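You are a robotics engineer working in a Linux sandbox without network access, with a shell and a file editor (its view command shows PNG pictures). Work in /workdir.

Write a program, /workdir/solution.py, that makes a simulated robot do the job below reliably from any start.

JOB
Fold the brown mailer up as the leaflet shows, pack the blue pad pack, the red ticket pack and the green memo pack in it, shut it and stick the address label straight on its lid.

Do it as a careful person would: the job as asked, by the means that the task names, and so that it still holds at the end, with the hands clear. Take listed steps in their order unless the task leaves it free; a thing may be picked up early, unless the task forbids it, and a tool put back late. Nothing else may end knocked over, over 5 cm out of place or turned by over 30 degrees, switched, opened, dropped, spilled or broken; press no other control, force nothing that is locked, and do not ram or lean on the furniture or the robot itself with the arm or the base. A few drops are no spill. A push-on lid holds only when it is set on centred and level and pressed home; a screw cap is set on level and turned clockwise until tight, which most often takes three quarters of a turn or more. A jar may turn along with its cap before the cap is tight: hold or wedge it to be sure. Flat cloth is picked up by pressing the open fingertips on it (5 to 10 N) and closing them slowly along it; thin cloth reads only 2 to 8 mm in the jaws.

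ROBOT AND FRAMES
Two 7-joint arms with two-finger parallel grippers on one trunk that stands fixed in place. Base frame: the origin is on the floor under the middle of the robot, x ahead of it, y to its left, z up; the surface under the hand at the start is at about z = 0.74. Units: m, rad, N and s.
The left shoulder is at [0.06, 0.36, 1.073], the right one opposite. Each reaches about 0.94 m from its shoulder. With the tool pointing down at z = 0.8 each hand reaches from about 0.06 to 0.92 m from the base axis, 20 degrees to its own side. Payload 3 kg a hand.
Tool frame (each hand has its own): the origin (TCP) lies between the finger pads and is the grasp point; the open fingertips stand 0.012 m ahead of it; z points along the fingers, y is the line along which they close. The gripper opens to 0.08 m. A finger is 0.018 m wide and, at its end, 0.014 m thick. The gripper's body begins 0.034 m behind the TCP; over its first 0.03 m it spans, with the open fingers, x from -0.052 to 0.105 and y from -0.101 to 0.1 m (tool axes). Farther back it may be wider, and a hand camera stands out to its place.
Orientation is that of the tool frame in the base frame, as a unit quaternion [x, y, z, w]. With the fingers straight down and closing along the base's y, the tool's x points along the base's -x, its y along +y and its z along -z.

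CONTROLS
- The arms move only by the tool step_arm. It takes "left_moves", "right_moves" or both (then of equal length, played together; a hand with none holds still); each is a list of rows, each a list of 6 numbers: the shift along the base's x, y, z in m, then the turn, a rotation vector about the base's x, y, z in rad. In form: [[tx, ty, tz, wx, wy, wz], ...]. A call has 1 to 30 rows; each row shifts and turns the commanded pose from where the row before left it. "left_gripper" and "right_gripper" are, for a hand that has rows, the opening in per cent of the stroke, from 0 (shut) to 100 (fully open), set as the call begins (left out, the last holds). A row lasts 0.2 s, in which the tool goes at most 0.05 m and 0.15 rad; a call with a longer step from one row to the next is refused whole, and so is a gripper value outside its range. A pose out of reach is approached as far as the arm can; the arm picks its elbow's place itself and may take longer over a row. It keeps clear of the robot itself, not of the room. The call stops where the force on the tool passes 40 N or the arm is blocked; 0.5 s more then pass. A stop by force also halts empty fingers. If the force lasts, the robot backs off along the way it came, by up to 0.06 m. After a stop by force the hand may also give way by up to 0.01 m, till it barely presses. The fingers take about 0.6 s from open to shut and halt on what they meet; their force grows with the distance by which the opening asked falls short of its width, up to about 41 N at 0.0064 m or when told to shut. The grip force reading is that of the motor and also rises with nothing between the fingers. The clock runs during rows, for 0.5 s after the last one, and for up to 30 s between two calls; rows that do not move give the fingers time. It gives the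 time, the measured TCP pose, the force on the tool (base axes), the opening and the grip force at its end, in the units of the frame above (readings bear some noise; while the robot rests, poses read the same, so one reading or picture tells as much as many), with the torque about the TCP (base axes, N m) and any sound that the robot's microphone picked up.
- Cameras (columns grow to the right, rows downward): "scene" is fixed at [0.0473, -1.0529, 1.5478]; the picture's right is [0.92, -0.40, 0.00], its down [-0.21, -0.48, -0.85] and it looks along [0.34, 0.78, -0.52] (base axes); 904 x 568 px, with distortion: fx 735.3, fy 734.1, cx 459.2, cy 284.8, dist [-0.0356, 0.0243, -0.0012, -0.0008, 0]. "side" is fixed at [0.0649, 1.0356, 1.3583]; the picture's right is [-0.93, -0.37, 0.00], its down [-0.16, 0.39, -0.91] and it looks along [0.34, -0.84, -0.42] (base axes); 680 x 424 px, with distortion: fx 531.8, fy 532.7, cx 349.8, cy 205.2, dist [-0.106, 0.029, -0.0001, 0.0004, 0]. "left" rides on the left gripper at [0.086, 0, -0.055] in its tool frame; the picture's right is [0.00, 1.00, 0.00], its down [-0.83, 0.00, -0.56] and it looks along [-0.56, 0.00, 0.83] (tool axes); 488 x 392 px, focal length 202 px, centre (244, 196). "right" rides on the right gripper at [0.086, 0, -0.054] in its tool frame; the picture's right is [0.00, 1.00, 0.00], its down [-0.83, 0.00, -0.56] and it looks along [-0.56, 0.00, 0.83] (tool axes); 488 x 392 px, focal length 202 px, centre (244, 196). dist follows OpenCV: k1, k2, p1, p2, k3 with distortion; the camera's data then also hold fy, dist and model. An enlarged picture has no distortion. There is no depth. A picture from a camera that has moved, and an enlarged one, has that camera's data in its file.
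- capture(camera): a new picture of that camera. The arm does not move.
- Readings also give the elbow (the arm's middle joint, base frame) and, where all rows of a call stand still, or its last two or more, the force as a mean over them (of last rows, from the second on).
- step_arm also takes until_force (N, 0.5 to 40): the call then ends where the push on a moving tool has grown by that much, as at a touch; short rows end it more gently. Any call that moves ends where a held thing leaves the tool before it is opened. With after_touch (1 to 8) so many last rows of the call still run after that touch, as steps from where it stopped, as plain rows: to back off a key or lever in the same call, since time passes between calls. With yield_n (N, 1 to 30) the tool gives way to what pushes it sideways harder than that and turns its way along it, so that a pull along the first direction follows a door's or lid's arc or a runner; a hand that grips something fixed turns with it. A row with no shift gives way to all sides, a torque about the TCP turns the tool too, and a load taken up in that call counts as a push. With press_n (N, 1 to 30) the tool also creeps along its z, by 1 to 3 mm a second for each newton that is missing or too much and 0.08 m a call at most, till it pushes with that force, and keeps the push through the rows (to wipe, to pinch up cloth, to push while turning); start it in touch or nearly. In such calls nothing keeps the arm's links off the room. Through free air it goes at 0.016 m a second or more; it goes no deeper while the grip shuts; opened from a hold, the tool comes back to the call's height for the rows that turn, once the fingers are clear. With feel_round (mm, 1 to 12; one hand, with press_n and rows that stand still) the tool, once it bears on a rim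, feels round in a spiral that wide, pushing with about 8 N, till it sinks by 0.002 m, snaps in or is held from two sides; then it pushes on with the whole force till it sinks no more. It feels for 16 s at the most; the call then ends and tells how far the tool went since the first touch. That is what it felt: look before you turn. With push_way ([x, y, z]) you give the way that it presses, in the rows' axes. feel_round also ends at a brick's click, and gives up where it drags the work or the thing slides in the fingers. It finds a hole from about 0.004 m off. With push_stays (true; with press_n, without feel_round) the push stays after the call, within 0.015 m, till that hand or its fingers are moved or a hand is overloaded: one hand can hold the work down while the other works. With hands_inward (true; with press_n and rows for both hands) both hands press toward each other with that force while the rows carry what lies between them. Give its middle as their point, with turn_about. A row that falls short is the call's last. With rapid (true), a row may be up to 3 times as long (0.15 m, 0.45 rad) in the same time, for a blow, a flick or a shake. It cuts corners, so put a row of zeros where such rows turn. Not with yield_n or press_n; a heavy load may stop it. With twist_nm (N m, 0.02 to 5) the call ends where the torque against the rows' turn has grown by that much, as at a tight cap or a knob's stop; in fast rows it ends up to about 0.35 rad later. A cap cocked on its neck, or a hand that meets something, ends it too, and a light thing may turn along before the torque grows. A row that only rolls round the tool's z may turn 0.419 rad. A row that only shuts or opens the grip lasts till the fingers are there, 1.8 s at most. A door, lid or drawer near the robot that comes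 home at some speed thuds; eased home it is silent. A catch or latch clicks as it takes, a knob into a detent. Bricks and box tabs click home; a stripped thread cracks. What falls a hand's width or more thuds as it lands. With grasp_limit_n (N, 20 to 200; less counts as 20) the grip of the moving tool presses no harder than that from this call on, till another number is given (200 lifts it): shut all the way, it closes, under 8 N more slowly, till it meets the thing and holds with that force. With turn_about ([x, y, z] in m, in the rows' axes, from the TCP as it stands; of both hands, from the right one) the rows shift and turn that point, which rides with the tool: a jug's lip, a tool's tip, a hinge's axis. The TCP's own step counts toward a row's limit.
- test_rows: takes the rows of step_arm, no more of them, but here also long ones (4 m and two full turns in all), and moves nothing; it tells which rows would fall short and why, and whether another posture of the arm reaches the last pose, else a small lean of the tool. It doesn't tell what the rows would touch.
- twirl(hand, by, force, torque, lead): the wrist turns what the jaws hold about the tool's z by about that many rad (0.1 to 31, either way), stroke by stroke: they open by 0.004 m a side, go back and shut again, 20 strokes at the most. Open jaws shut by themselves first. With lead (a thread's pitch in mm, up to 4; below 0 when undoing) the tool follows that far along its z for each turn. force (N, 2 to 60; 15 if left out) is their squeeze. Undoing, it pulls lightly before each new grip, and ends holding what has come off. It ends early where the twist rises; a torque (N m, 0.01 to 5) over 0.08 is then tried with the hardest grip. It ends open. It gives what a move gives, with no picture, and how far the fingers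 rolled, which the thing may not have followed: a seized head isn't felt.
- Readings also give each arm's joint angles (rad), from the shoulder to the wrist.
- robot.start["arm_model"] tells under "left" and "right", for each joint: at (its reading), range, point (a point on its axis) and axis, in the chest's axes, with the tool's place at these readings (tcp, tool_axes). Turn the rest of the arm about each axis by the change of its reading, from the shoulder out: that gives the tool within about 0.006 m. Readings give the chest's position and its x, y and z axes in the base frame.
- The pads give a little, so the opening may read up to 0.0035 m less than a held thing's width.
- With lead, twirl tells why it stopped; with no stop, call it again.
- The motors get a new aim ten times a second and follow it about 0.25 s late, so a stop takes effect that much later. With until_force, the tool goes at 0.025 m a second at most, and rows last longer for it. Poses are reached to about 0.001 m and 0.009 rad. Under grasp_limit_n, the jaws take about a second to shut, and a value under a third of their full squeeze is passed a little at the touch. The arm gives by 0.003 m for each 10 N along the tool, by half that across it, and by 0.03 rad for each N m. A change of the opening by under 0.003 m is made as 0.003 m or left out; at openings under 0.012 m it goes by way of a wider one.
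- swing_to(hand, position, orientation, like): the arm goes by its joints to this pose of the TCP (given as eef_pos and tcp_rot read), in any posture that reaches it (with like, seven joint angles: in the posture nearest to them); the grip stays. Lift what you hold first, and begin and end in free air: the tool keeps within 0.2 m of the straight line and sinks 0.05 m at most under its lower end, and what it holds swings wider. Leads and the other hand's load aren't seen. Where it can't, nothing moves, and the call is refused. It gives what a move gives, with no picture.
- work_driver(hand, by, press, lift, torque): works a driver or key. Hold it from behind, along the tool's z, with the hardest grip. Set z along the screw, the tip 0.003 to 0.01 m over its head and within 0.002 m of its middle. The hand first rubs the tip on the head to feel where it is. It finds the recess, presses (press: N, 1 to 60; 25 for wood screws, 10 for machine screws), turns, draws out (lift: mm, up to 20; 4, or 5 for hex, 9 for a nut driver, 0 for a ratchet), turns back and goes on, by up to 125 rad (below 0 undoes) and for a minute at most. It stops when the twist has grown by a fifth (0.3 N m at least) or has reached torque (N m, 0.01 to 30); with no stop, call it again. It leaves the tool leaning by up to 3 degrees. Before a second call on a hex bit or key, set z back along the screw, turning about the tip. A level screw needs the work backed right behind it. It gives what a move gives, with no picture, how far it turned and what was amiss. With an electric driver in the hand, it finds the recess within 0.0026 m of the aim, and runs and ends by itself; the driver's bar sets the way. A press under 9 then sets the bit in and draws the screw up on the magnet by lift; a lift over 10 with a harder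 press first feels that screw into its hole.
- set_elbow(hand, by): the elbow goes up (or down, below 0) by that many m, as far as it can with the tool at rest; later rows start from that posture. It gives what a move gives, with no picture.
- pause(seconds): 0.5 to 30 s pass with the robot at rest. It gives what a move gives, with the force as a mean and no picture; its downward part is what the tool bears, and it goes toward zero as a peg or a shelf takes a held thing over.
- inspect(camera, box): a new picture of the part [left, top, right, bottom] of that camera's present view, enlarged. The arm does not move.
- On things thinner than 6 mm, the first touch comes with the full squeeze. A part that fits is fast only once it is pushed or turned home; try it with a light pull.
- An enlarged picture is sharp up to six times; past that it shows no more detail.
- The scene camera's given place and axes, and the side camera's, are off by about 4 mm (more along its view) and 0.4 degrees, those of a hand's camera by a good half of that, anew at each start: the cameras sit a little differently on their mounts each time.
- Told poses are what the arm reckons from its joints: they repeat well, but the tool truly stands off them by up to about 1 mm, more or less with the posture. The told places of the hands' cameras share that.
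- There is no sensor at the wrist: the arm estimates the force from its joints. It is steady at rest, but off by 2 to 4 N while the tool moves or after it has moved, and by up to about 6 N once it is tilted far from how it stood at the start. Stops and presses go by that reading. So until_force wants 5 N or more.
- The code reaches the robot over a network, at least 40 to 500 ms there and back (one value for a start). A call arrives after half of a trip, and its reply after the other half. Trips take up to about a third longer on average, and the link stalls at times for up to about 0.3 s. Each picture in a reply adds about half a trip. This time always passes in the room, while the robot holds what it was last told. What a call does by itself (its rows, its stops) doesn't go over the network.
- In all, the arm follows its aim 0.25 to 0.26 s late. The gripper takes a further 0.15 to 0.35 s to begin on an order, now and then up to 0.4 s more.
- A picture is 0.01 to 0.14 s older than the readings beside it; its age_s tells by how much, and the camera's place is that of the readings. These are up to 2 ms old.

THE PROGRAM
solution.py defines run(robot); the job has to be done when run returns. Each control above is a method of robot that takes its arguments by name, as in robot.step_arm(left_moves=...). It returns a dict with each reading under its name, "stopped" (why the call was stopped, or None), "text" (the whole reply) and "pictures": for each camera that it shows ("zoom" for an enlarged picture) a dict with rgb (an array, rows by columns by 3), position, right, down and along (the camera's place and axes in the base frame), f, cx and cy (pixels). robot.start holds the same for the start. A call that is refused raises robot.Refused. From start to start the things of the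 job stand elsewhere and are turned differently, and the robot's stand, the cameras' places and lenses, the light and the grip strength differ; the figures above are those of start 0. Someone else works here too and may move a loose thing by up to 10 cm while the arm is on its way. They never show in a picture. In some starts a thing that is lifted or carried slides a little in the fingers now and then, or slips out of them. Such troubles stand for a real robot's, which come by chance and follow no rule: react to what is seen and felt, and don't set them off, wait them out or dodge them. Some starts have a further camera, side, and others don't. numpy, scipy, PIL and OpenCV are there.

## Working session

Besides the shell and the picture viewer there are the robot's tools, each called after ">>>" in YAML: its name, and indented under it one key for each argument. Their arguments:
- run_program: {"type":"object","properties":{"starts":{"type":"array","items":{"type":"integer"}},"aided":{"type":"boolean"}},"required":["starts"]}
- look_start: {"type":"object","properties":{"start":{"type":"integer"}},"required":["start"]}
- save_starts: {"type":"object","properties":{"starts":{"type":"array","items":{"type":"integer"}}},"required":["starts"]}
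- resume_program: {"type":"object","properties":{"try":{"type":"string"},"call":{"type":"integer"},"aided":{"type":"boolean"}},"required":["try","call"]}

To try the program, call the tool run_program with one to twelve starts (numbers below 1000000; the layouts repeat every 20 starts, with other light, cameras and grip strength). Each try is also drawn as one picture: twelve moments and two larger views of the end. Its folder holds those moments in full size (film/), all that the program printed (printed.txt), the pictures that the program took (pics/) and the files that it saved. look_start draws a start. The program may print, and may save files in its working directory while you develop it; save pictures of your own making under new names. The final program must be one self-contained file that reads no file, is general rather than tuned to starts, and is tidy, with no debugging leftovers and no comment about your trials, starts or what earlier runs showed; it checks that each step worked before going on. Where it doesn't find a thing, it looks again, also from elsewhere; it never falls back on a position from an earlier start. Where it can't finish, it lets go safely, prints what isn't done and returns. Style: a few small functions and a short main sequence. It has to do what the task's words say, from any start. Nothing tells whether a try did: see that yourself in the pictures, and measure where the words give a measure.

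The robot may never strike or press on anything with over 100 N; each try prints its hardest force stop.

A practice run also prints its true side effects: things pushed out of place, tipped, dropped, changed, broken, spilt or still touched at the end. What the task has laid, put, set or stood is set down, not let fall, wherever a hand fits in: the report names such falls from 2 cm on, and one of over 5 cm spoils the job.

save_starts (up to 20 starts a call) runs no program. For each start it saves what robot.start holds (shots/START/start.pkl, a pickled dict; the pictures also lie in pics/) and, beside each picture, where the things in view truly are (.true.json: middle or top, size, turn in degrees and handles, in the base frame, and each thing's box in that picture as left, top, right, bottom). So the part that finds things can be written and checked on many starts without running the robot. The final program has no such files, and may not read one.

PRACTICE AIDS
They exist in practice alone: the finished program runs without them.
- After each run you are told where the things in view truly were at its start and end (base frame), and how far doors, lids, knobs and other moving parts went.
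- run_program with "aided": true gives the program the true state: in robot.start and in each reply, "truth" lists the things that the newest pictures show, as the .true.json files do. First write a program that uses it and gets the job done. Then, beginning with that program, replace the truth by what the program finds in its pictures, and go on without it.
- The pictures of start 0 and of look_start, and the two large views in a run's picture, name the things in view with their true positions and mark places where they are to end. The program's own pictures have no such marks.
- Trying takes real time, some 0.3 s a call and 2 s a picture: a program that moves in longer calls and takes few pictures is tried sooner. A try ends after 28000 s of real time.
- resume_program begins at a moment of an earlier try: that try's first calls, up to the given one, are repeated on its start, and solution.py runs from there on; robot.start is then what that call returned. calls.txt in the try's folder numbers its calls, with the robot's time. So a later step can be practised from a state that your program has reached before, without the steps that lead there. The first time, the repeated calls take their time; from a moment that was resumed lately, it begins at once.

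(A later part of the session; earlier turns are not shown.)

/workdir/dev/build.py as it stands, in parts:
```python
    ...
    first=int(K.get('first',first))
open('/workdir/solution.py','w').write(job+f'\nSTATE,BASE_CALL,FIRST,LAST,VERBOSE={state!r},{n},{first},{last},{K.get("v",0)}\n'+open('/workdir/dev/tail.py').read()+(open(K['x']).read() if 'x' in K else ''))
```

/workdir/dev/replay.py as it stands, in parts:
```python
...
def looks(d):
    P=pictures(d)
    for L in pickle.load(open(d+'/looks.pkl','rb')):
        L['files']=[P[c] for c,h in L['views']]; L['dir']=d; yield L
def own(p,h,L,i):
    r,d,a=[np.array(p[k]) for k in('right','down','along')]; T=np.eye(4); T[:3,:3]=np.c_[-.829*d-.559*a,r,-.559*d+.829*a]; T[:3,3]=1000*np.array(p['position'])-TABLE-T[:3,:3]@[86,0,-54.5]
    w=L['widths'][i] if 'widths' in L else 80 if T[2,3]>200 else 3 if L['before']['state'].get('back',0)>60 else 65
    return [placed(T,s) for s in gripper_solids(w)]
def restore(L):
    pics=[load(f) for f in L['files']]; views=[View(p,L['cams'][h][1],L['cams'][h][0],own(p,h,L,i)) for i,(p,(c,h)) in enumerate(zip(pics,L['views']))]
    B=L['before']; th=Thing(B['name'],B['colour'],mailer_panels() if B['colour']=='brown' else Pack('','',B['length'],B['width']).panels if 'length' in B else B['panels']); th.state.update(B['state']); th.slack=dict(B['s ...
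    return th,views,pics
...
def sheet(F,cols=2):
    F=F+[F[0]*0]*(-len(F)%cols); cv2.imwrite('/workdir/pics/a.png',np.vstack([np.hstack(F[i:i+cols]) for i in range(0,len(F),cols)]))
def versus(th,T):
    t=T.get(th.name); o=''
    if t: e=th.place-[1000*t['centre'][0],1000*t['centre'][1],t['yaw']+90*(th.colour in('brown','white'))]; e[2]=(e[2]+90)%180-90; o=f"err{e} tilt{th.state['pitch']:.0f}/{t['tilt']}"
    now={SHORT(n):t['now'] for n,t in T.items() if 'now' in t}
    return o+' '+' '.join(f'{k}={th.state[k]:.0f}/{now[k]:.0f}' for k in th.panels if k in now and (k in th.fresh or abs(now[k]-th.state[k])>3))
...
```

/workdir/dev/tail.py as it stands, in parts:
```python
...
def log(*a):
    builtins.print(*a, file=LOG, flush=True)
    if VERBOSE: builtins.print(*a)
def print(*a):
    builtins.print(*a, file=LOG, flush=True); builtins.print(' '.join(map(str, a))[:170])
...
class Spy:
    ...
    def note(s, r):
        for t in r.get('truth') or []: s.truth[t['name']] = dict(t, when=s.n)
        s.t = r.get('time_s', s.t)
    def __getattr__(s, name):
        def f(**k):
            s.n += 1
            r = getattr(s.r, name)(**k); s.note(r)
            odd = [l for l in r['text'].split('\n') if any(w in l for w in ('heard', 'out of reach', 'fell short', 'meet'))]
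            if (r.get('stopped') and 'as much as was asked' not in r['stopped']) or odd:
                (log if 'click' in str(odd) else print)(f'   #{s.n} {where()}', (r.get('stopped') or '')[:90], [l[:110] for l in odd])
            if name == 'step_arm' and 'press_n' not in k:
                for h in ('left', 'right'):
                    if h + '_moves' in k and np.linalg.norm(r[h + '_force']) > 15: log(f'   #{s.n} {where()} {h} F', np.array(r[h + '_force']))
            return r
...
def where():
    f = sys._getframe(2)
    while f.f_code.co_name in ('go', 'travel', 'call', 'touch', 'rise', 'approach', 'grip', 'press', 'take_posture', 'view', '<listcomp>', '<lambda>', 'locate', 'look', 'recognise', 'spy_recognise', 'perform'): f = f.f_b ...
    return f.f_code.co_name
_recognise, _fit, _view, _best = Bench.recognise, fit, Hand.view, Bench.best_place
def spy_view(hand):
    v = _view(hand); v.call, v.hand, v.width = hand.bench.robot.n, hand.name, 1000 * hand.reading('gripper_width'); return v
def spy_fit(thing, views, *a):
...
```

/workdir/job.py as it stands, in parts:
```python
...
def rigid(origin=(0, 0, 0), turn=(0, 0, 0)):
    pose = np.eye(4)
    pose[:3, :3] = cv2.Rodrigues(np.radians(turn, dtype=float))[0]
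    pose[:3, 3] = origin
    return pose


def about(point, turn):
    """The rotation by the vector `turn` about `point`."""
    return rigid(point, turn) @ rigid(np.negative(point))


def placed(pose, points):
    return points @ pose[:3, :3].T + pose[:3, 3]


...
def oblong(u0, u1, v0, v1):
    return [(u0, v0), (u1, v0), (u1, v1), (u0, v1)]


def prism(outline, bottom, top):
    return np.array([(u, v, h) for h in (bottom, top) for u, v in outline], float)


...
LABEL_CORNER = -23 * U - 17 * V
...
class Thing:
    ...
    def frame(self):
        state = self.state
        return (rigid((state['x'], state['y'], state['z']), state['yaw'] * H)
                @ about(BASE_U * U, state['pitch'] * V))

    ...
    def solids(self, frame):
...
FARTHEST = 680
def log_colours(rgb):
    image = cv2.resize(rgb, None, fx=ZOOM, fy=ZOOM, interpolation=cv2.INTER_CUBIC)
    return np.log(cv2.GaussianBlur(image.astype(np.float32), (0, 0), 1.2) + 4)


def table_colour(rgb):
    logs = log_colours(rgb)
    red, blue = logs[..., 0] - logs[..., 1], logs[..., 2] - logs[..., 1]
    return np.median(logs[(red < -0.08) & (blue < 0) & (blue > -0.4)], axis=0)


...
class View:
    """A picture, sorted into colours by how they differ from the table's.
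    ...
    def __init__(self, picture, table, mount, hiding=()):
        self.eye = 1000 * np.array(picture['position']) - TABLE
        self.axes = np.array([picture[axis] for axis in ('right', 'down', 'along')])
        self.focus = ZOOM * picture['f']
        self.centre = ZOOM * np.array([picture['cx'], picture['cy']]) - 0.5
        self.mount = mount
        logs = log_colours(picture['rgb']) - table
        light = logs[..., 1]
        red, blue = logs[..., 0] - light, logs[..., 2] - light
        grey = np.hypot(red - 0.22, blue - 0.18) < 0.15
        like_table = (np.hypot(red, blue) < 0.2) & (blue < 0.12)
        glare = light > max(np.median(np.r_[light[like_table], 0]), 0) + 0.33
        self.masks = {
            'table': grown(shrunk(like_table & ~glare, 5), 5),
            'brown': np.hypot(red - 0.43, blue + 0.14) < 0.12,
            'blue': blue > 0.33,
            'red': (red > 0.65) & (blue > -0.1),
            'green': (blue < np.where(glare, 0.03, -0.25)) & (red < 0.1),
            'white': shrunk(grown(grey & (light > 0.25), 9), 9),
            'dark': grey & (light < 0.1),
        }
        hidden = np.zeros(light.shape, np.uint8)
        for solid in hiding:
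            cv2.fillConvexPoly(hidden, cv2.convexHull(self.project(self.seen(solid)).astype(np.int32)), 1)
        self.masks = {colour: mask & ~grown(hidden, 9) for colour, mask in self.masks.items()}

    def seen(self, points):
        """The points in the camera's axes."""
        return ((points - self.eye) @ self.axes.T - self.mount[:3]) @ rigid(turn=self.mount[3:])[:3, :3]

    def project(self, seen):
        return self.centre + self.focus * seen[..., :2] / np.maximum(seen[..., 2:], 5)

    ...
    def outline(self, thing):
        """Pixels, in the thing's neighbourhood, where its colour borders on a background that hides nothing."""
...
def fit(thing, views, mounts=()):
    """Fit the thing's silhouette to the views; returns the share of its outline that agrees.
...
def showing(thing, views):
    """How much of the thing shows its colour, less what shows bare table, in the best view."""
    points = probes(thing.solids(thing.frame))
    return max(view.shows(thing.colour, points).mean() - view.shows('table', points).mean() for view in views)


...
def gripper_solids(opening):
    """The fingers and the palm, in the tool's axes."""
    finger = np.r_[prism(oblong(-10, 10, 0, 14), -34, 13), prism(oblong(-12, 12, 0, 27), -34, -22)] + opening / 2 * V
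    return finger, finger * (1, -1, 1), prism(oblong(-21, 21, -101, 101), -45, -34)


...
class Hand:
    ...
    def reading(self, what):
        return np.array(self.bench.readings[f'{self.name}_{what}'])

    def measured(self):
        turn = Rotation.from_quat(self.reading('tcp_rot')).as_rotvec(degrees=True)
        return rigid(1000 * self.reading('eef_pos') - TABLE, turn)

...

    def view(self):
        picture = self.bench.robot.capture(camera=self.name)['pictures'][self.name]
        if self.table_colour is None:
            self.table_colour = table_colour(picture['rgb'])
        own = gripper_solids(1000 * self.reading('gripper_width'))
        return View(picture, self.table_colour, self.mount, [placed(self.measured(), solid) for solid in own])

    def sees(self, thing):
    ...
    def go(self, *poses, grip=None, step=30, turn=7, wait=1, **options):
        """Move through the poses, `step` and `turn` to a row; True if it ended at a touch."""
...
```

View /workdir/runs/088_start24/film.png

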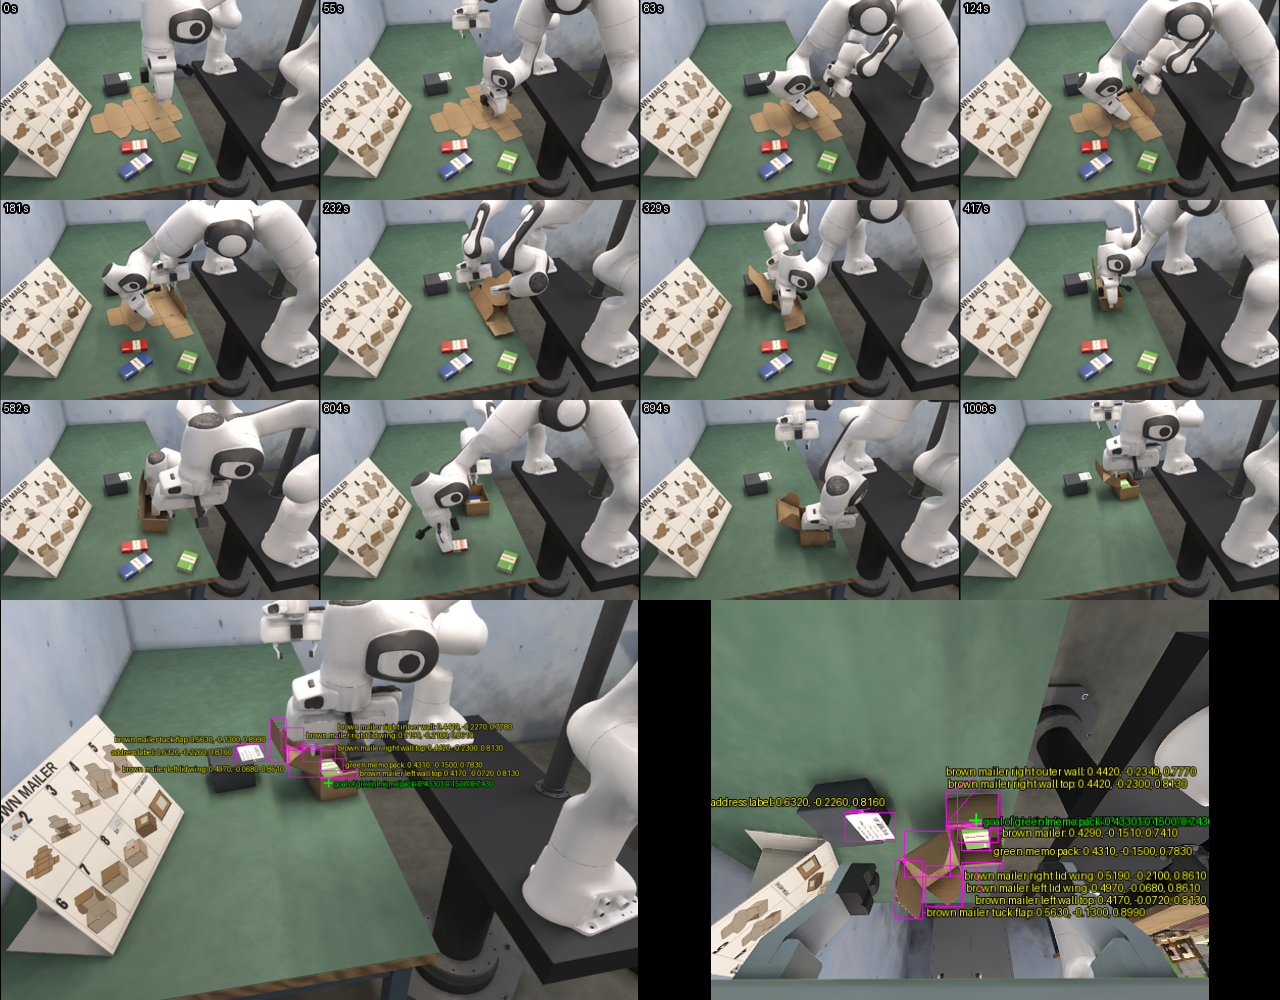

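```bash
cd /workdir && grep -h "straighten_label\|press_label white" runs/088_*/log.txt | cut -c1-200; cat dev/relook.py; ls runs/088_start25/pics | tail -20
```

```text
 #520 1152s straighten_label white [506.  -10.5  -2.8] q0.68 s0.83 err[-1.   4.5  0.2] tilt33 slope32 pitch0 z120
 #522 1153s straighten_label white [506.4  -9.3   1.2] q0.71 s0.92 err[-0.6  4.7  1.2] tilt33 slope31 pitch-0 z120
 #541 1196s press_label white [508.3 -17.3   1.2] q0.97 s1.00 err[-0.7  0.7  0.2] tilt3 slope0 pitch0 z74
 #575 1257s press_label white [509.3 -17.9   1.2] q0.94 s1.00 err[-0.7  0.1  0.2] tilt3 slope0 pitch0 z74
 #441 1126s straighten_label white [505.8 -14.3 -14. ] q0.77 s1.00 err[-0.2  2.7  0. ] tilt33 slope32 pitch1 z121
 #443 1127s straighten_label white [502.9  -7.2  -7.4] q0.69 s1.00 err[-0.1  3.8 -0.4] tilt33 slope32 pitch2 z121
 #462 1176s press_label white [502.5 -15.7  -5.6] q0.90 s1.00 err[-1.5 -1.7  0.4] tilt3 slope0 pitch0 z74
 #496 1249s press_label white [502.7 -16.4  -5.4] q0.85 s1.00 err[-1.3 -2.4  0.6] tilt3 slope0 pitch0 z74
 #466 1094s straighten_label white [497.6 -18.6  -3.5] q0.63 s0.92 err[-2.4  0.4  1.5] tilt33 slope33 pitch-1 z121
 #468 1095s straighten_label white [498.8  -9.9  -1. ] q0.59 s0.92 err[-3.2  2.1  0. ] tilt33 slope35 pitch1 z123
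 #470 1096s straighten_label white NOT FOUND [498.2 -11.9   0.8] q0.22 s0.92 err[-2.8  2.1 -1.2] tilt34 slope33 pitch0 z123
 #480 1115s straighten_label white [506.6 -14.4  -4.1] q0.66 s0.92 err[-1.4  1.6 -0.1] tilt34 slope32 pitch2 z119
 #482 1116s straighten_label white NOT FOUND [506.9  -8.6  -0.4] q0.41 s0.58 err[-1.1  2.4 -1.4] tilt33 slope33 pitch0 z123
 #492 1100s straighten_label white [502.7 -14.6  -5.2] q0.76 s1.00 err[0.7 1.4 0.8] tilt33 slope32 pitch-0 z120
 #494 1101s straighten_label white [503.4 -10.9  -3.2] q0.74 s0.92 err[ 1.4  2.1 -2.2] tilt33 slope32 pitch3 z119
 #496 1102s straighten_label white [501.6 -11.6   0.5] q0.64 s0.83 err[ 0.6  2.4 -1.5] tilt33 slope31 pitch1 z119
 #498 1104s straighten_label white [502.6  -9.7  -1.2] q0.69 s0.92 err[ 0.6  3.3 -1.2] tilt33 slope31 pitch3 z119
 #517 1147s press_label white [499.5 -19.6   2.6] q0.82 s1.00 err[ 0.5 -3.6  0.6] tilt3 slope0 pitch0 z74
 #551 1210s press_label white [499.9 -20.2   2.5] q0.77 s1.00 err[-0.1 -4.2 -0.5] tilt3 slope0 pitch0 z74
"""python dev/relook.py runs... : redo all looks with the present code"""
from replay import *
from multiprocessing import Pool
def one(L):
    th,views,pics=restore(L); q=fit(th,views); s=showing(th,views); t=L['truth'].get(th.name); e=0
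    if t: e=th.place-[1000*t['centre'][0],1000*t['centre'][1],t['yaw']+90*(th.colour in('brown','white'))]; e[2]=(e[2]+90)%180-90; e=np.abs(e).max()
    now={SHORT(n):t['now'] for n,t in L['truth'].items() if 'now' in t}; f=max([abs(now[k]-th.state[k]) for k in th.fresh if k in now],default=0)
    return th.colour,q,s,e,f,f"{L['dir'][-12:]} #{L['n']} {th.colour} q{q:.2f} s{s:.2f} "+versus(th,L['truth'])
if __name__=='__main__':
    K=dict(a.split('=') for a in sys.argv[1:] if '=' in a)
    Ls=[L for r in sys.argv[1:] if '=' not in r for d in sorted(glob.glob(f'/workdir/runs/{r}*')) for L in looks(d) if L['before']['colour'] in K.get('c','brown blue red green white') and (L['before']['state']['x'] or 0) and ('fresh' not in K or L['before']['fresh']) and (L['before']['colour']=='brown' or L['ok'])]
    with Pool(2) as P: R=P.map(one,Ls)
    for r in R:
        if r[1]<float(K.get('q',.7)) or r[2]<float(K.get('s',.45)) or r[3]>float(K.get('e',4)) or r[4]>float(K.get('f',5)): print(r[5])
    for c in sorted({r[0] for r in R}):
        A=np.array([r[1:5] for r in R if r[0]==c]); print(c,len(A),'q/s 10%',np.percentile(A[:,:2],10,axis=0).round(2).tolist(),'err 90%',np.percentile(A[:,2:],90,axis=0).round(1))
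539_right.json
539_right.png
540_left.json
540_left.png
541_right.json
541_right.png
542_left.json
542_left.png
545_right.json
545_right.png
546_left.json
546_left.png
553_right.json
553_right.png
554_left.json
554_left.png
557_right.json
557_right.png
558_left.json
558_left.png
```

```bash
cd /workdir && cat dev/replay.py; export OMP_NUM_THREADS=1 OPENBLAS_NUM_THREADS=1; python dev/replay.py 088_start25 468,470 white
```

```text
"""python dev/replay.py run call [colour] : redo a look, draw it"""
import sys,glob,pickle,time; sys.path[:0]=['/workdir','/workdir/dev']
from job import *; from tools import load
np.set_printoptions(precision=1,suppress=True,linewidth=200)
SHORT=lambda n:(n.replace('brown mailer ','').replace('lid wing','wing').replace('wall top','top').replace(' wall','').replace(' flap',''))
def pictures(d):
    calls=[int(l.split()[0]) for l in open(d+'/calls.txt') if l.split()[-1] in('capture','inspect')]
    fs=sorted(f for f in glob.glob(d+'/pics/*.png') if '/000_' not in f)
    return dict(zip(calls[len(calls)-len(fs):],fs))
def looks(d):
    P=pictures(d)
    for L in pickle.load(open(d+'/looks.pkl','rb')):
        L['files']=[P[c] for c,h in L['views']]; L['dir']=d; yield L
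def own(p,h,L,i):
    r,d,a=[np.array(p[k]) for k in('right','down','along')]; T=np.eye(4); T[:3,:3]=np.c_[-.829*d-.559*a,r,-.559*d+.829*a]; T[:3,3]=1000*np.array(p['position'])-TABLE-T[:3,:3]@[86,0,-54.5]
    w=L['widths'][i] if 'widths' in L else 80 if T[2,3]>200 else 3 if L['before']['state'].get('back',0)>60 else 65
    return [placed(T,s) for s in gripper_solids(w)]
def restore(L):
    pics=[load(f) for f in L['files']]; views=[View(p,L['cams'][h][1],L['cams'][h][0],own(p,h,L,i)) for i,(p,(c,h)) in enumerate(zip(pics,L['views']))]
    B=L['before']; th=Thing(B['name'],B['colour'],mailer_panels() if B['colour']=='brown' else Pack('','',B['length'],B['width']).panels if 'length' in B else B['panels']); th.state.update(B['state']); th.slack=dict(B['slack']); th.fresh=list(B['fresh'])
    return th,views,pics
def draw(views,th,pics,sc=.75):
    F=[]
    for v,p in zip(views,pics):
        im=cv2.resize(p['rgb'][:,:,::-1],None,fx=2,fy=2)
        for s in th.solids(th.frame): cv2.polylines(im,[cv2.convexHull(np.clip(v.project(v.seen(s)),-3000,3000).astype(np.float32)).astype(np.int32)],True,(255,255,0),1)
        for x,y in v.outline(th).astype(int): cv2.circle(im,(int(x),int(y)),2,(255,0,255),-1)
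        F.append(cv2.resize(im,None,fx=sc,fy=sc,interpolation=cv2.INTER_AREA))
    return F
def sheet(F,cols=2):
    F=F+[F[0]*0]*(-len(F)%cols); cv2.imwrite('/workdir/pics/a.png',np.vstack([np.hstack(F[i:i+cols]) for i in range(0,len(F),cols)]))
def versus(th,T):
    t=T.get(th.name); o=''
    if t: e=th.place-[1000*t['centre'][0],1000*t['centre'][1],t['yaw']+90*(th.colour in('brown','white'))]; e[2]=(e[2]+90)%180-90; o=f"err{e} tilt{th.state['pitch']:.0f}/{t['tilt']}"
    now={SHORT(n):t['now'] for n,t in T.items() if 'now' in t}
    return o+' '+' '.join(f'{k}={th.state[k]:.0f}/{now[k]:.0f}' for k in th.panels if k in now and (k in th.fresh or abs(now[k]-th.state[k])>3))
if __name__=='__main__':
    d=glob.glob(f'/workdir/runs/{sys.argv[1]}*')[0]; F=[]; col=(sys.argv[3:] or ['brown'])[0]
    for n in eval(sys.argv[2]+','):
        L=[L for L in looks(d) if L['n']==n and L['before']['colour']==col][0]; th,views,pics=restore(L)
        q=fit(th,views); print(n,th.place,f'q{q:.2f} s{showing(th,views):.2f}',versus(th,L['truth'])); F+=draw(views,th,pics)
    sheet(F)
468 [499.1  -9.6  -2. ] q0.58 s0.92 err[-2.9  2.4 -1. ] tilt2/33 
470 [497.3 -11.4   2. ] q0.55 s0.92 err[-3.7  2.6  0. ] tilt-0/34 
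```

```bash
cd /workdir && cat > dev/hang.py <<'E'
"""python dev/hang.py RUNS : the looks at the hanging label"""
from replay import *
def hanging(runs):
    return [L for r in runs for d in sorted(glob.glob(f'/workdir/runs/{r}*')) if glob.glob(d+'/looks.pkl') for L in looks(d) if L['before']['colour']=='white' and L['before']['state']['slope']>20]
if __name__=='__main__':
    F=[]
    for L in hanging(sys.argv[1:]):
        th,views,pics=restore(L); q=fit(th,views); v=views[0]
        im=cv2.resize(pics[0]['rgb'][:,:,::-1],None,fx=2,fy=2,interpolation=cv2.INTER_CUBIC)
        P=v.project(v.seen(th.solids(th.frame)[0])); c=P.mean(0).astype(int)
        cv2.polylines(im,[cv2.convexHull(P.astype(np.float32)).astype(np.int32)],True,(255,255,0),1)
        for x,y in v.outline(th).astype(int): im[y,x]=(255,0,255)
        im=cv2.getRectSubPix(im,(320,300),tuple(map(float,c))); cv2.putText(im,f"{L['dir'][-2:]} {L['n']} q{q:.2f}",(3,14),0,.5,(0,255,255),1); F.append(im)
        print(L['dir'][-11:],L['n'],f'q{q:.2f}',versus(th,L['truth']))
    sheet(F[:12],4)
E
export OMP_NUM_THREADS=1 OPENBLAS_NUM_THREADS=1; python dev/hang.py 088
```

```text
Traceback (most recent call last):
  File "/workdir/dev/hang.py", line 7, in <module>
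    for L in hanging(sys.argv[1:]):
             ~~~~~~~^^^^^^^^^^^^^^
  File "/workdir/dev/hang.py", line 4, in hanging
    return [L for r in runs for d in sorted(glob.glob(f'/workdir/runs/{r}*')) if glob.glob(d+'/looks.pkl') for L in looks(d) if L['before']['colour']=='white' and L['before']['state']['slope']>20]
                                                                                                                    ~~~~~^^^
  File "/workdir/dev/replay.py", line 13, in looks
    L['files']=[P[c] for c,h in L['views']]; L['dir']=d; yield L
                ~^^^
KeyError: 304
```

View /workdir/pics/a.png

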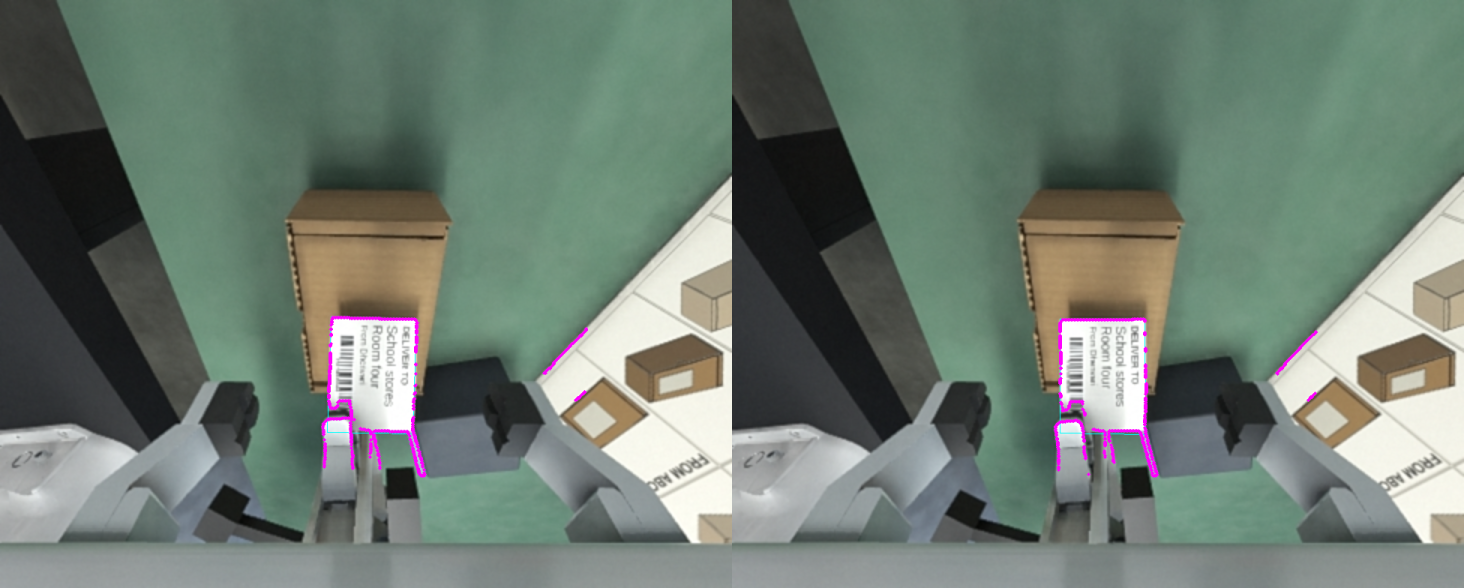

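```bash
cd /workdir && export OMP_NUM_THREADS=1 OPENBLAS_NUM_THREADS=1 && python - <<'E'
import re
s=open('dev/replay.py').read()
s=s.replace("        L['files']=[P[c] for c,h in L['views']];","        if not all(c in P and h in P[c] for c,h in L['views']): P={c+1:f for c,f in P.items()}\n        L['files']=[P[c] for c,h in L['views']];")
open('dev/replay.py','w').write(s)
s=open('dev/tail.py').read()
s=s.replace("            r = getattr(s.r, name)(**k); s.note(r)","            try: r = getattr(s.r, name)(**k)\n            except s.Refused: s.n -= 1; raise\n            s.note(r)")
open('dev/tail.py','w').write(s)
E
cat > dev/hang.py <<'E'
"""python dev/hang.py RUNS : the looks at the hanging label"""
from replay import *
def hanging(runs):
    return [L for r in runs for d in sorted(glob.glob(f'/workdir/runs/{r}*')) if glob.glob(d+'/looks.pkl') for L in looks(d) if L['before']['colour']=='white' and L['before']['state']['slope']>20]
def trial(L,cut,slack):
    th,views,pics=restore(L); p=pics[0]; h=L['views'][0][1]
    hide=own(p,h,L,0)
    if cut is not None: hide.append(placed(th.frame@about(LABEL_CORNER,-33*U),prism(oblong(-70,70,-110,cut),0,1)))
    v=View(p,L['cams'][h][1],L['cams'][h][0],hide); th.slack.update(slack)
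    for k in list(th.slack):
        if not th.slack[k]: del th.slack[k]
    q=fit(th,[v]); t=L['truth'][th.name]; e=th.place-[1000*t['centre'][0],1000*t['centre'][1],t['yaw']+90]
    return th,v,p,q,e,showing(th,[v])
if __name__=='__main__':
    Ls=hanging(sys.argv[1:]); print(len(Ls))
    for cut,slack in ((None,{}),(-8,{}),(-8,dict(pitch=1)),(-8,dict(pitch=0)),(0,dict(pitch=0)),(-8,dict(pitch=0,slope=2,z=1))):
        R=[trial(L,cut,slack) for L in Ls]; E=np.array([r[4] for r in R]); Q=np.array([r[3] for r in R])
        print(cut,slack,'q',np.sort(Q)[[0,1,2,len(Q)//2]].round(2).tolist(),'s',min(r[5] for r in R).round(2),'mean',E.mean(0),'sd',E.std(0),'max',np.abs(E-E.mean(0)).max(0))
    F=[]
    for L in Ls[-12:]:
        th,v,p,q,e,s=trial(L,-8,dict(pitch=0))
        im=cv2.resize(p['rgb'][:,:,::-1],None,fx=2,fy=2,interpolation=cv2.INTER_CUBIC)
        P=v.project(v.seen(th.solids(th.frame)[0])); c=P.mean(0).astype(int)
        cv2.polylines(im,[cv2.convexHull(P.astype(np.float32)).astype(np.int32)],True,(255,255,0),1)
        for x,y in v.outline(th).astype(int): im[y,x]=(255,0,255)
        im=cv2.resize(cv2.getRectSubPix(im,(200,190),tuple(map(float,c))),None,fx=1.5,fy=1.5); cv2.putText(im,f"{L['dir'][-2:]} {L['n']} q{q:.2f} {e[2]:.1f}",(3,14),0,.5,(0,255,255),1); F.append(im)
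    sheet(F,4)
E
python dev/hang.py 086 088
```

```text
19
None {} q [0.48, 0.55, 0.58, 0.71] s 0.58 mean [-1.   2.8 -0.5] sd [1.3 1.2 1.1] max [2.7 2.4 2. ]
-8 {} q [0.2, 0.81, 0.82, 0.96] s 0.33 mean [-1.3  3.   0.2] sd [1.2 1.3 0.9] max [2.4 2.6 1.6]
-8 {'pitch': 1} q [0.2, 0.81, 0.82, 0.96] s 0.33 mean [-1.3  2.9  0.4] sd [1.3 1.2 0.6] max [2.3 2.2 1.7]
-8 {'pitch': 0} q [0.2, 0.81, 0.82, 0.96] s 0.33 mean [-1.3  2.9  0.4] sd [1.3 1.2 0.6] max [2.3 2.2 1.7]
0 {'pitch': 0} q [0.2, 0.84, 0.85, 1.0] s 0.33 mean [-1.3  2.8  0.5] sd [1.3 1.2 0.6] max [2.3 2.3 1.8]
-8 {'pitch': 0, 'slope': 2, 'z': 1} q [0.2, 0.81, 0.82, 0.96] s 0.33 mean [-1.3  3.1  0.4] sd [1.3 1.  0.6] max [2.3 2.4 1.7]
```

View /workdir/pics/a.png

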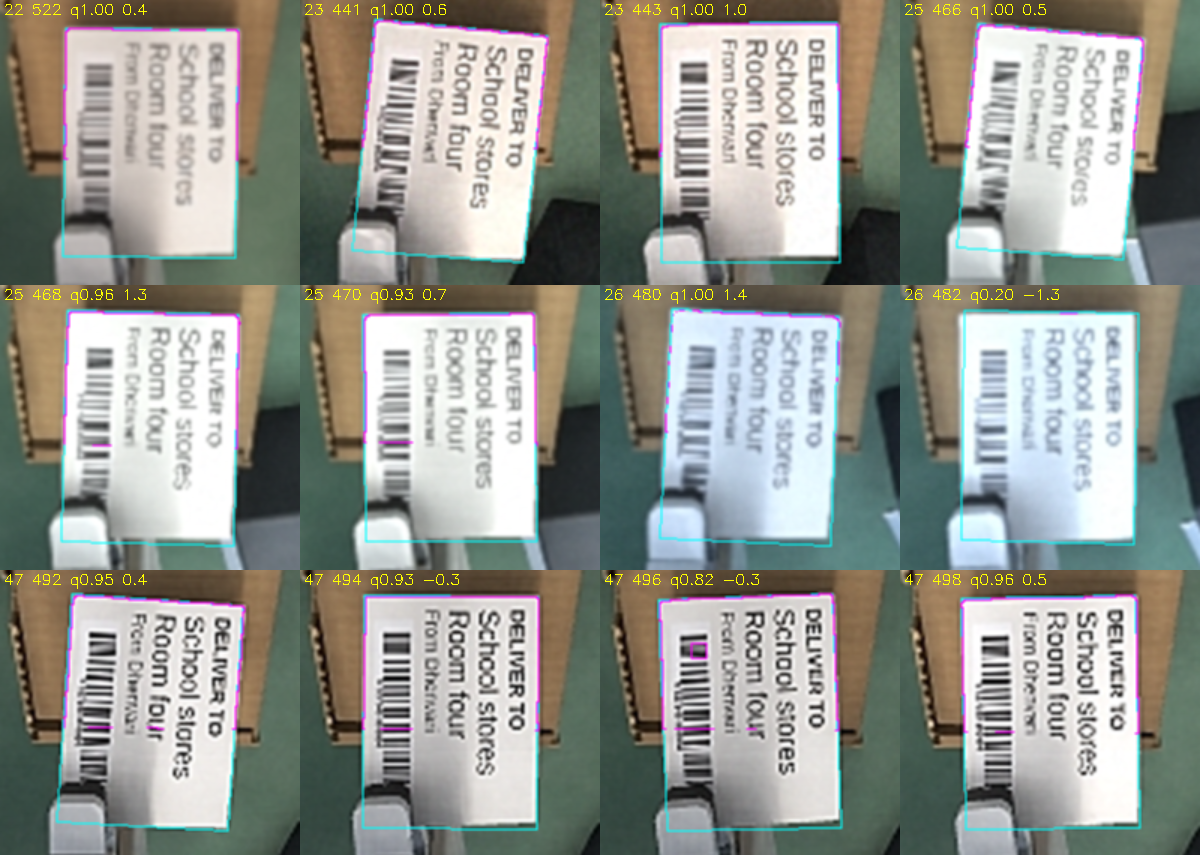

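```bash
cd /workdir && export OMP_NUM_THREADS=1 OPENBLAS_NUM_THREADS=1 && cat > /tmp/c.py <<'E'
import sys; sys.path.insert(0,'/workdir/dev')
from hang import *
np.set_printoptions(precision=2)
for L in hanging(['086','088']):
    th,v,p,q,e,s=trial(L,-8,dict(pitch=0)); h=L['views'][0][1]; ref=L['cams'][h][1]
    logs=log_colours(p['rgb'])-ref
    def at(pts):
        P=v.project(v.seen(pts)).astype(int); c=logs[P[:,1],P[:,0]]; c=c[np.argsort(c[:,1])[len(c)//2:]]; c=np.median(c,0); return np.array([c[1],c[0]-c[1],c[2]-c[1]])
    lab=at(placed(th.frame@about(LABEL_CORNER,-th.state['slope']*U),np.mgrid[-26:27:3,0:37:3,:1].reshape(3,-1).T))
    lid=at(placed(rigid((th.state['x'],th.state['y']+10,74)),np.mgrid[-30:31:3,55:70:3,:1].reshape(3,-1).T))
    t=table_colour(p['rgb'])-ref
    print(L['dir'][-2:],L['n'],'label',lab,'lid',lid,'table',np.array([t[1],t[0]-t[1],t[2]-t[1]]),'ref',np.array([ref[1],ref[0]-ref[1],ref[2]-ref[1]]))
E
cd dev && python /tmp/c.py
```

```text
21 522 label [0.73 0.23 0.16] lid [ 0.12  0.42 -0.15] table [-0.03 -0.01  0.  ] ref [ 4.69 -0.21 -0.18]
21 524 label [0.75 0.23 0.16] lid [ 0.15  0.42 -0.15] table [-0.01 -0.01  0.  ] ref [ 4.69 -0.21 -0.18]
30 489 label [0.7  0.24 0.14] lid [ 0.09  0.43 -0.15] table [ 0.07 -0.02 -0.01] ref [ 4.68 -0.23 -0.16]
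30 491 label [0.66 0.24 0.14] lid [ 0.05  0.42 -0.15] table [ 0.04 -0.02 -0.01] ref [ 4.68 -0.23 -0.16]
33 485 label [0.73 0.25 0.14] lid [ 0.12  0.45 -0.15] table [ 0.05 -0.    0.01] ref [ 4.64 -0.2  -0.18]
33 487 label [0.69 0.25 0.14] lid [ 0.07  0.45 -0.15] table [0.02 0.   0.01] ref [ 4.64 -0.2  -0.18]
22 520 label [0.68 0.23 0.15] lid [ 0.1   0.43 -0.16] table [-0.04 -0.01 -0.  ] ref [ 4.71 -0.19 -0.18]
22 522 label [0.68 0.23 0.15] lid [ 0.09  0.43 -0.16] table [-0.04 -0.01 -0.  ] ref [ 4.71 -0.19 -0.18]
23 441 label [0.87 0.24 0.14] lid [ 0.21  0.44 -0.16] table [0.07 0.   0.  ] ref [ 4.57 -0.19 -0.17]
23 443 label [0.92 0.23 0.14] lid [ 0.27  0.44 -0.15] table [0.16 0.   0.  ] ref [ 4.57 -0.19 -0.17]
25 466 label [0.64 0.25 0.13] lid [ 0.07  0.43 -0.16] table [-0.02 -0.    0.  ] ref [ 4.88 -0.26 -0.15]
25 468 label [0.66 0.25 0.13] lid [ 0.1   0.42 -0.16] table [ 0.03 -0.    0.  ] ref [ 4.88 -0.26 -0.15]
25 470 label [0.65 0.25 0.13] lid [ 0.09  0.43 -0.16] table [ 0.01 -0.   -0.  ] ref [ 4.88 -0.26 -0.15]
26 480 label [0.61 0.26 0.1 ] lid [ 0.04  0.43 -0.17] table [-0.1  -0.01 -0.  ] ref [ 4.87 -0.34 -0.03]
26 482 label [0.68 0.27 0.04] lid [ 0.11  0.43 -0.16] table [-0.   -0.01 -0.  ] ref [ 4.87 -0.34 -0.03]
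47 492 label [0.73 0.24 0.13] lid [ 0.14  0.44 -0.16] table [-0.02  0.    0.  ] ref [ 4.68 -0.23 -0.14]
47 494 label [0.7  0.25 0.14] lid [ 0.1   0.44 -0.16] table [-0.04 -0.   -0.  ] ref [ 4.68 -0.23 -0.14]
47 496 label [0.68 0.24 0.13] lid [ 0.08  0.45 -0.15] table [-0.06 -0.   -0.  ] ref [ 4.68 -0.23 -0.14]
47 498 label [0.78 0.24 0.13] lid [ 0.21  0.44 -0.15] table [0.07 0.   0.  ] ref [ 4.68 -0.23 -0.14]
```

```bash
cd /workdir && export OMP_NUM_THREADS=1 OPENBLAS_NUM_THREADS=1 && python - <<'E'
import sys; sys.path.insert(0,'dev'); from sub import sub
sub('a',"""        grey = np.hypot(red - 0.22, blue - 0.18) < 0.15
""","""        overexposed = (logs + table).max(2) > np.log(250)
        grey = np.hypot(red - 0.22, blue - 0.18) < np.where(overexposed, 0.24, 0.15)
""")
sub('b',"""    def view(self):
""","""    def view(self, hiding=()):
""")
sub('b',"""        own = gripper_solids(1000 * self.reading('gripper_width'))
        return View(picture, self.table_colour, self.mount, [placed(self.measured(), solid) for solid in own])
""","""        own = [placed(self.measured(), solid) for solid in gripper_solids(1000 * self.reading('gripper_width'))]
        return View(picture, self.table_colour, self.mount, [*own, *hiding])
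""")
s=open('dev/tail.py').read()
s=s.replace("def spy_view(hand):\n    v = _view(hand);","def spy_view(hand, *a):\n    v = _view(hand, *a);")
open('dev/tail.py','w').write(s)
E
cat > dev/e.py <<'E'
def SETUP(bench):
    for hand in bench.hands:
        def wrap(hand, go=hand.go):
            def probed(*a, **o):
                try: return go(*a, **o)
                finally:
                    if not bench.rehearsing and hand is bench.left: print(f'#{bench.robot.n}', sys._getframe(1).f_code.co_name, 'L', bench.left.reading('force'), 'R', bench.right.reading('force'), 'z', bench.left.measured()[2, 3].round(1), bench.right.measured()[:3, 3])
            hand.go = probed
        wrap(hand)
E
cat dev/build.py; python dev/build.py 088_start24 8 last=9 x=dev/e.py; python dev/hang.py 086 088; grep -n "left the tool" -B3 -A6 runs/086_start21/log.txt runs/088_start22/log.txt | grep -A8 -B3 "stow\|fetch stopped" | cut -c1-190
```

```text
"""python dev/build.py [run first] [last=N] [at=CALL] [x=extra.py] [v=1]: solution.py with dev hooks"""
import sys,glob,base64,pickle
A=[a for a in sys.argv[1:] if '=' not in a]; K=dict(a.split('=',1) for a in sys.argv[1:] if '=' in a)
job=''.join(open(f'/workdir/src/{c}.py').read() for c in 'abcd'); open('/workdir/job.py','w').write(job)
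state,n,first,last='',0,int(K.get('first',0)),int(K.get('last',99))
if A:
    first=int(A[1]); f=glob.glob(f'/workdir/runs/{A[0]}*/state{first}.pkl')[0]; S=pickle.load(open(f,'rb'))
    if 'at' in K:
        S['n']=int(K['at'])
        for L in pickle.load(open(f.replace(f'state{first}','looks'),'rb')):
            for t in S['things']:
                if L['n']<=int(K.get('look',S['n'])) and L['before']['name']==t['name']: t['state'],t['slack']=L['after'],L['before']['slack']
    n=S['n']; state=base64.b64encode(pickle.dumps(S)).decode(); print('resume at call',n)
    first=int(K.get('first',first))
open('/workdir/solution.py','w').write(job+f'\nSTATE,BASE_CALL,FIRST,LAST,VERBOSE={state!r},{n},{first},{last},{K.get("v",0)}\n'+open('/workdir/dev/tail.py').read()+(open(K['x']).read() if 'x' in K else ''))
resume at call 303
19
None {} q [0.46, 0.55, 0.58, 0.71] s 0.83 mean [-1.   2.8 -0.5] sd [1.3 1.2 1. ] max [2.7 2.3 1.9]
-8 {} q [0.22, 0.81, 0.82, 0.96] s 0.42 mean [-1.3  3.   0.2] sd [1.3 1.3 0.9] max [2.3 2.6 1.5]
-8 {'pitch': 1} q [0.22, 0.81, 0.82, 0.96] s 0.42 mean [-1.3  2.9  0.4] sd [1.3 1.2 0.6] max [2.3 2.2 1.6]
-8 {'pitch': 0} q [0.22, 0.81, 0.82, 0.96] s 0.42 mean [-1.3  2.9  0.4] sd [1.3 1.2 0.6] max [2.2 2.2 1.7]
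0 {'pitch': 0} q [0.22, 0.84, 0.85, 1.0] s 0.42 mean [-1.3  2.8  0.5] sd [1.3 1.2 0.6] max [2.2 2.3 1.8]
-8 {'pitch': 0, 'slope': 2, 'z': 1} q [0.22, 0.81, 0.82, 0.96] s 0.42 mean [-1.3  3.1  0.4] sd [1.3 1.  0.6] max [2.2 2.4 1.7]
runs/086_start21/log.txt-10- #18 41s fetch blue [540.8 322.7  11.1] q1.00 s0.75 err[0.8 1.7 0.1]
runs/086_start21/log.txt-11- #30 71s make_room blue [685.6 293.2 -66.9] q1.00 s0.75 err[-3.4  2.2  0.1]
runs/086_start21/log.txt-12- #34 81s fetch red [585.2 219.1  14.4] q0.98 s0.67 err[0.2 1.1 0.4]
runs/086_start21/log.txt:13:   #37 fetch stopped in row 5 (left hand): the held thing left the tool; the commanded pose is now the  []
runs/086_start21/log.txt-14-make room: the red ticket pack is not in the fingers
runs/086_start21/log.txt-15- #43 97s make_room blue [685.5 293.1 -66.8] q1.00 s0.75 err[-3.5  2.1  0.2]
runs/086_start21/log.txt-16- #43 97s make_room red [584.1 224.6  14.3] q0.87 s0.75 err[-3.9  5.6 -0.7]
runs/086_start21/log.txt-17- #43 97s make_room green [339.4 357.9  64.9] q0.91 s0.42 err[-0.6 -0.1 -0.1]
runs/086_start21/log.txt-18-== 2 raise the front wall #43 97s cpu 21
runs/086_start21/log.txt-19- #45 97s locate_all brown [406.3 -10.4   2.6] q0.99 s0.96 err[-1.7  0.6  0.6] 
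--
runs/086_start21/log.txt-65- #236 556s action brown [461.2 125.8 -29.4] q0.94 s0.80 err[-1.8  1.8 -0.4] lid=5/-1
--
runs/088_start22/log.txt-101- #402 913s put_in brown [499.2 -29.7  -0.9] q1.00 s0.71 err[1.2 2.3 0.1] lwing=92/87
runs/088_start22/log.txt-102- #402 913s put_in green [379.1 233.7 -90.8] q1.00 s0.67 err[0.1 0.7 0.2]
runs/088_start22/log.txt-103- #406 921s fetch green [377.5 235.4 -90.7] q1.00 s0.67 err[-1.5  2.4  0.3]
runs/088_start22/log.txt:104:   #410 stow stopped in row 6 (left hand): the held thing left the tool; the commanded pose is now the  []
runs/088_start22/log.txt-105-put the packs in: the green memo pack is not in the fingers
runs/088_start22/log.txt-106-   #416 let_go right F [-0.1 -3.8 21.6]
runs/088_start22/log.txt-107- #420 948s locate_all brown [498.6 -27.7  -0.7] q1.00 s0.70 err[0.6 2.3 0.3] lwing=92/87
runs/088_start22/log.txt-108- #420 948s locate_all green [468.3 198.  -91. ] q0.88 s0.50 err[-1.7  2.   0. ]
runs/088_start22/log.txt-109-  place [498. -32.   0.]
runs/088_start22/log.txt-110- #424 956s hold_front brown [497.4 -28.   -0.3] q1.00 s0.71 err[-0.6  2.   0.7] lwing=92/87
```

```bash
cd /workdir && export OMP_NUM_THREADS=1 OPENBLAS_NUM_THREADS=1 && cat > /tmp/c.py <<'E'
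import sys; sys.path.insert(0,'/workdir/dev')
from hang import *
F=[]
for L in hanging(['088_start26','088_start25'])[:3]:
    th,v,p,q,e,s=trial(L,-8,dict(pitch=0))
    c=v.project(v.seen(th.solids(th.frame)[0])).mean(0).astype(int)
    im=np.zeros(v.masks['white'].shape+(3,),np.uint8)
    for k,col in dict(table=(0,120,0),brown=(30,90,160),dark=(90,90,90),white=(255,255,255),blue=(255,0,0)).items(): im[v.masks[k]]=col
    F.append(cv2.resize(im[c[1]-95:c[1]+45,c[0]-90:c[0]+90],None,fx=2,fy=2,interpolation=0))
sheet(F,3)
E
cd dev && python /tmp/c.py
```

```text
(no output)
```

View /workdir/pics/a.png

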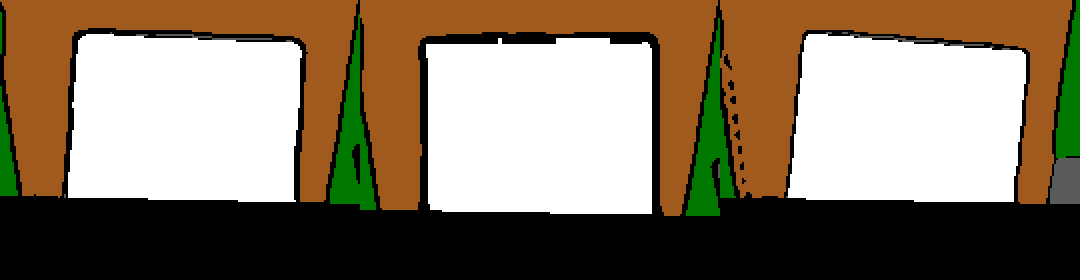

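```bash
cd /workdir && export OMP_NUM_THREADS=1 OPENBLAS_NUM_THREADS=1 && python - <<'E'
import sys; sys.path.insert(0,'dev'); from sub import sub
sub('a',"self.masks['brown'], 5) & ~inside","self.masks['brown'], 11) & ~inside")
E
python dev/build.py 088_start24 8 last=9 x=dev/e.py; python dev/hang.py 086 088; cat > /tmp/c.py <<'E'
import sys; sys.path.insert(0,'/workdir/dev')
from replay import *
R=[]
for d in sorted(glob.glob('/workdir/runs/08[68]*')):
    for L in looks(d):
        if L['before']['colour']=='white' and L['before']['state']['slope']<20 and L['ok'] and L['before']['state']['x']:
            th,views,pics=restore(L); views=[v for v in views if v.seen(th.frame[:3,3])[2]<FARTHEST]; q=fit(th,views); print(d[-2:],L['n'],f'q{q:.2f} s{showing(th,views):.2f}',versus(th,L['truth'])[:24],end=' | ')
E
cd dev; python /tmp/c.py
```

```text
resume at call 303
19
None {} q [0.53, 0.56, 0.61, 0.68] s 0.83 mean [-1.2  2.4 -0. ] sd [1.3 1.7 1.2] max [2.5 4.2 2.2]
-8 {} q [0.76, 0.8, 0.83, 0.93] s 0.42 mean [-1.3  2.5  0.4] sd [1.3 1.8 0.8] max [2.3 4.8 1.5]
-8 {'pitch': 1} q [0.76, 0.8, 0.83, 0.93] s 0.42 mean [-1.3  2.5  0.5] sd [1.3 1.7 0.4] max [2.2 4.6 0.9]
-8 {'pitch': 0} q [0.76, 0.8, 0.83, 0.93] s 0.42 mean [-1.3  2.4  0.5] sd [1.3 1.7 0.4] max [2.2 4.6 0.9]
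0 {'pitch': 0} q [0.8, 0.85, 0.91, 1.0] s 0.42 mean [-1.3  2.4  0.6] sd [1.3 1.6 0.4] max [2.2 4.1 0.8]
-8 {'pitch': 0, 'slope': 2, 'z': 1} q [0.76, 0.8, 0.83, 0.93] s 0.42 mean [-1.4  2.9  0.5] sd [1.3 1.2 0.4] max [2.3 2.9 0.9]
21 480 q0.93 s1.00 err[-1.3  1.5  0.3] tilt | 21 509 q0.85 s1.00 err[0.8 3.6 0.9] tilt0/0 | 21 543 q0.84 s1.00 err[-1.4 -2.9 -0.7] tilt | 21 577 q0.80 s1.00 err[-1.2 -3.6 -0.2] tilt | 30 449 q0.95 s1.00 err[-1.7 -0.4  0.3] tilt | 30 476 q0.79 s1.00 err[0.9 1.5 0.7] tilt0/0 | 30 510 q0.69 s1.00 err[-0.7 -4.8 -0.6] tilt | 30 544 q0.69 s1.00 err[-1.5 -4.  -0.7] tilt | 33 453 q0.98 s1.00 err[-1.2  0.8 -0.3] tilt | 33 472 q0.76 s1.00 err[ 0.5  1.5 -0.2] tilt | 33 506 q0.83 s1.00 err[-0.8 -2.5 -0.4] tilt | 33 540 q0.84 s1.00 err[-1.4 -2.6 -0.3] tilt | 22 492 q0.92 s1.00 err[ 0.6  2.4 -0. ] tilt | 22 508 q0.78 s1.00 err[0.6 2.  0.2] tilt0/0 | 22 541 q0.97 s1.00 err[-0.7  0.7  0.2] tilt | 22 575 q0.94 s1.00 err[-0.7  0.1  0.2] tilt | 23 412 q0.94 s1.00 err[ 0.1  0.3 -0.4] tilt | 23 428 q0.74 s1.00 err[ 0.   1.6 -0.2] tilt | 23 462 q0.90 s1.00 err[-1.5 -1.7  0.4] tilt | 23 496 q0.85 s1.00 err[-1.3 -2.4  0.6] tilt | 25 438 q0.96 s1.00 err[-2.3  0.1 -0.1] tilt | 25 454 q0.92 s1.00 err[-0.5  2.7  0.4] tilt | 25 486 q0.21 s-0.08 err[47.  99.2 27.5] tilt | 26 451 q0.99 s1.00 err[-1.3  0.1 -0.5] tilt | 26 467 q0.78 s1.00 err[-1.   1.5 -0.4] tilt | 47 464 q0.93 s1.00 err[-1.1  0.2  0.1] tilt | 47 480 q0.75 s1.00 err[1.2 0.5 0.6] tilt0/0 | 47 517 q0.82 s1.00 err[ 0.5 -3.6  0.6] tilt | 47 551 q0.77 s1.00 err[-0.1 -4.2 -0.5] tilt | 
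```

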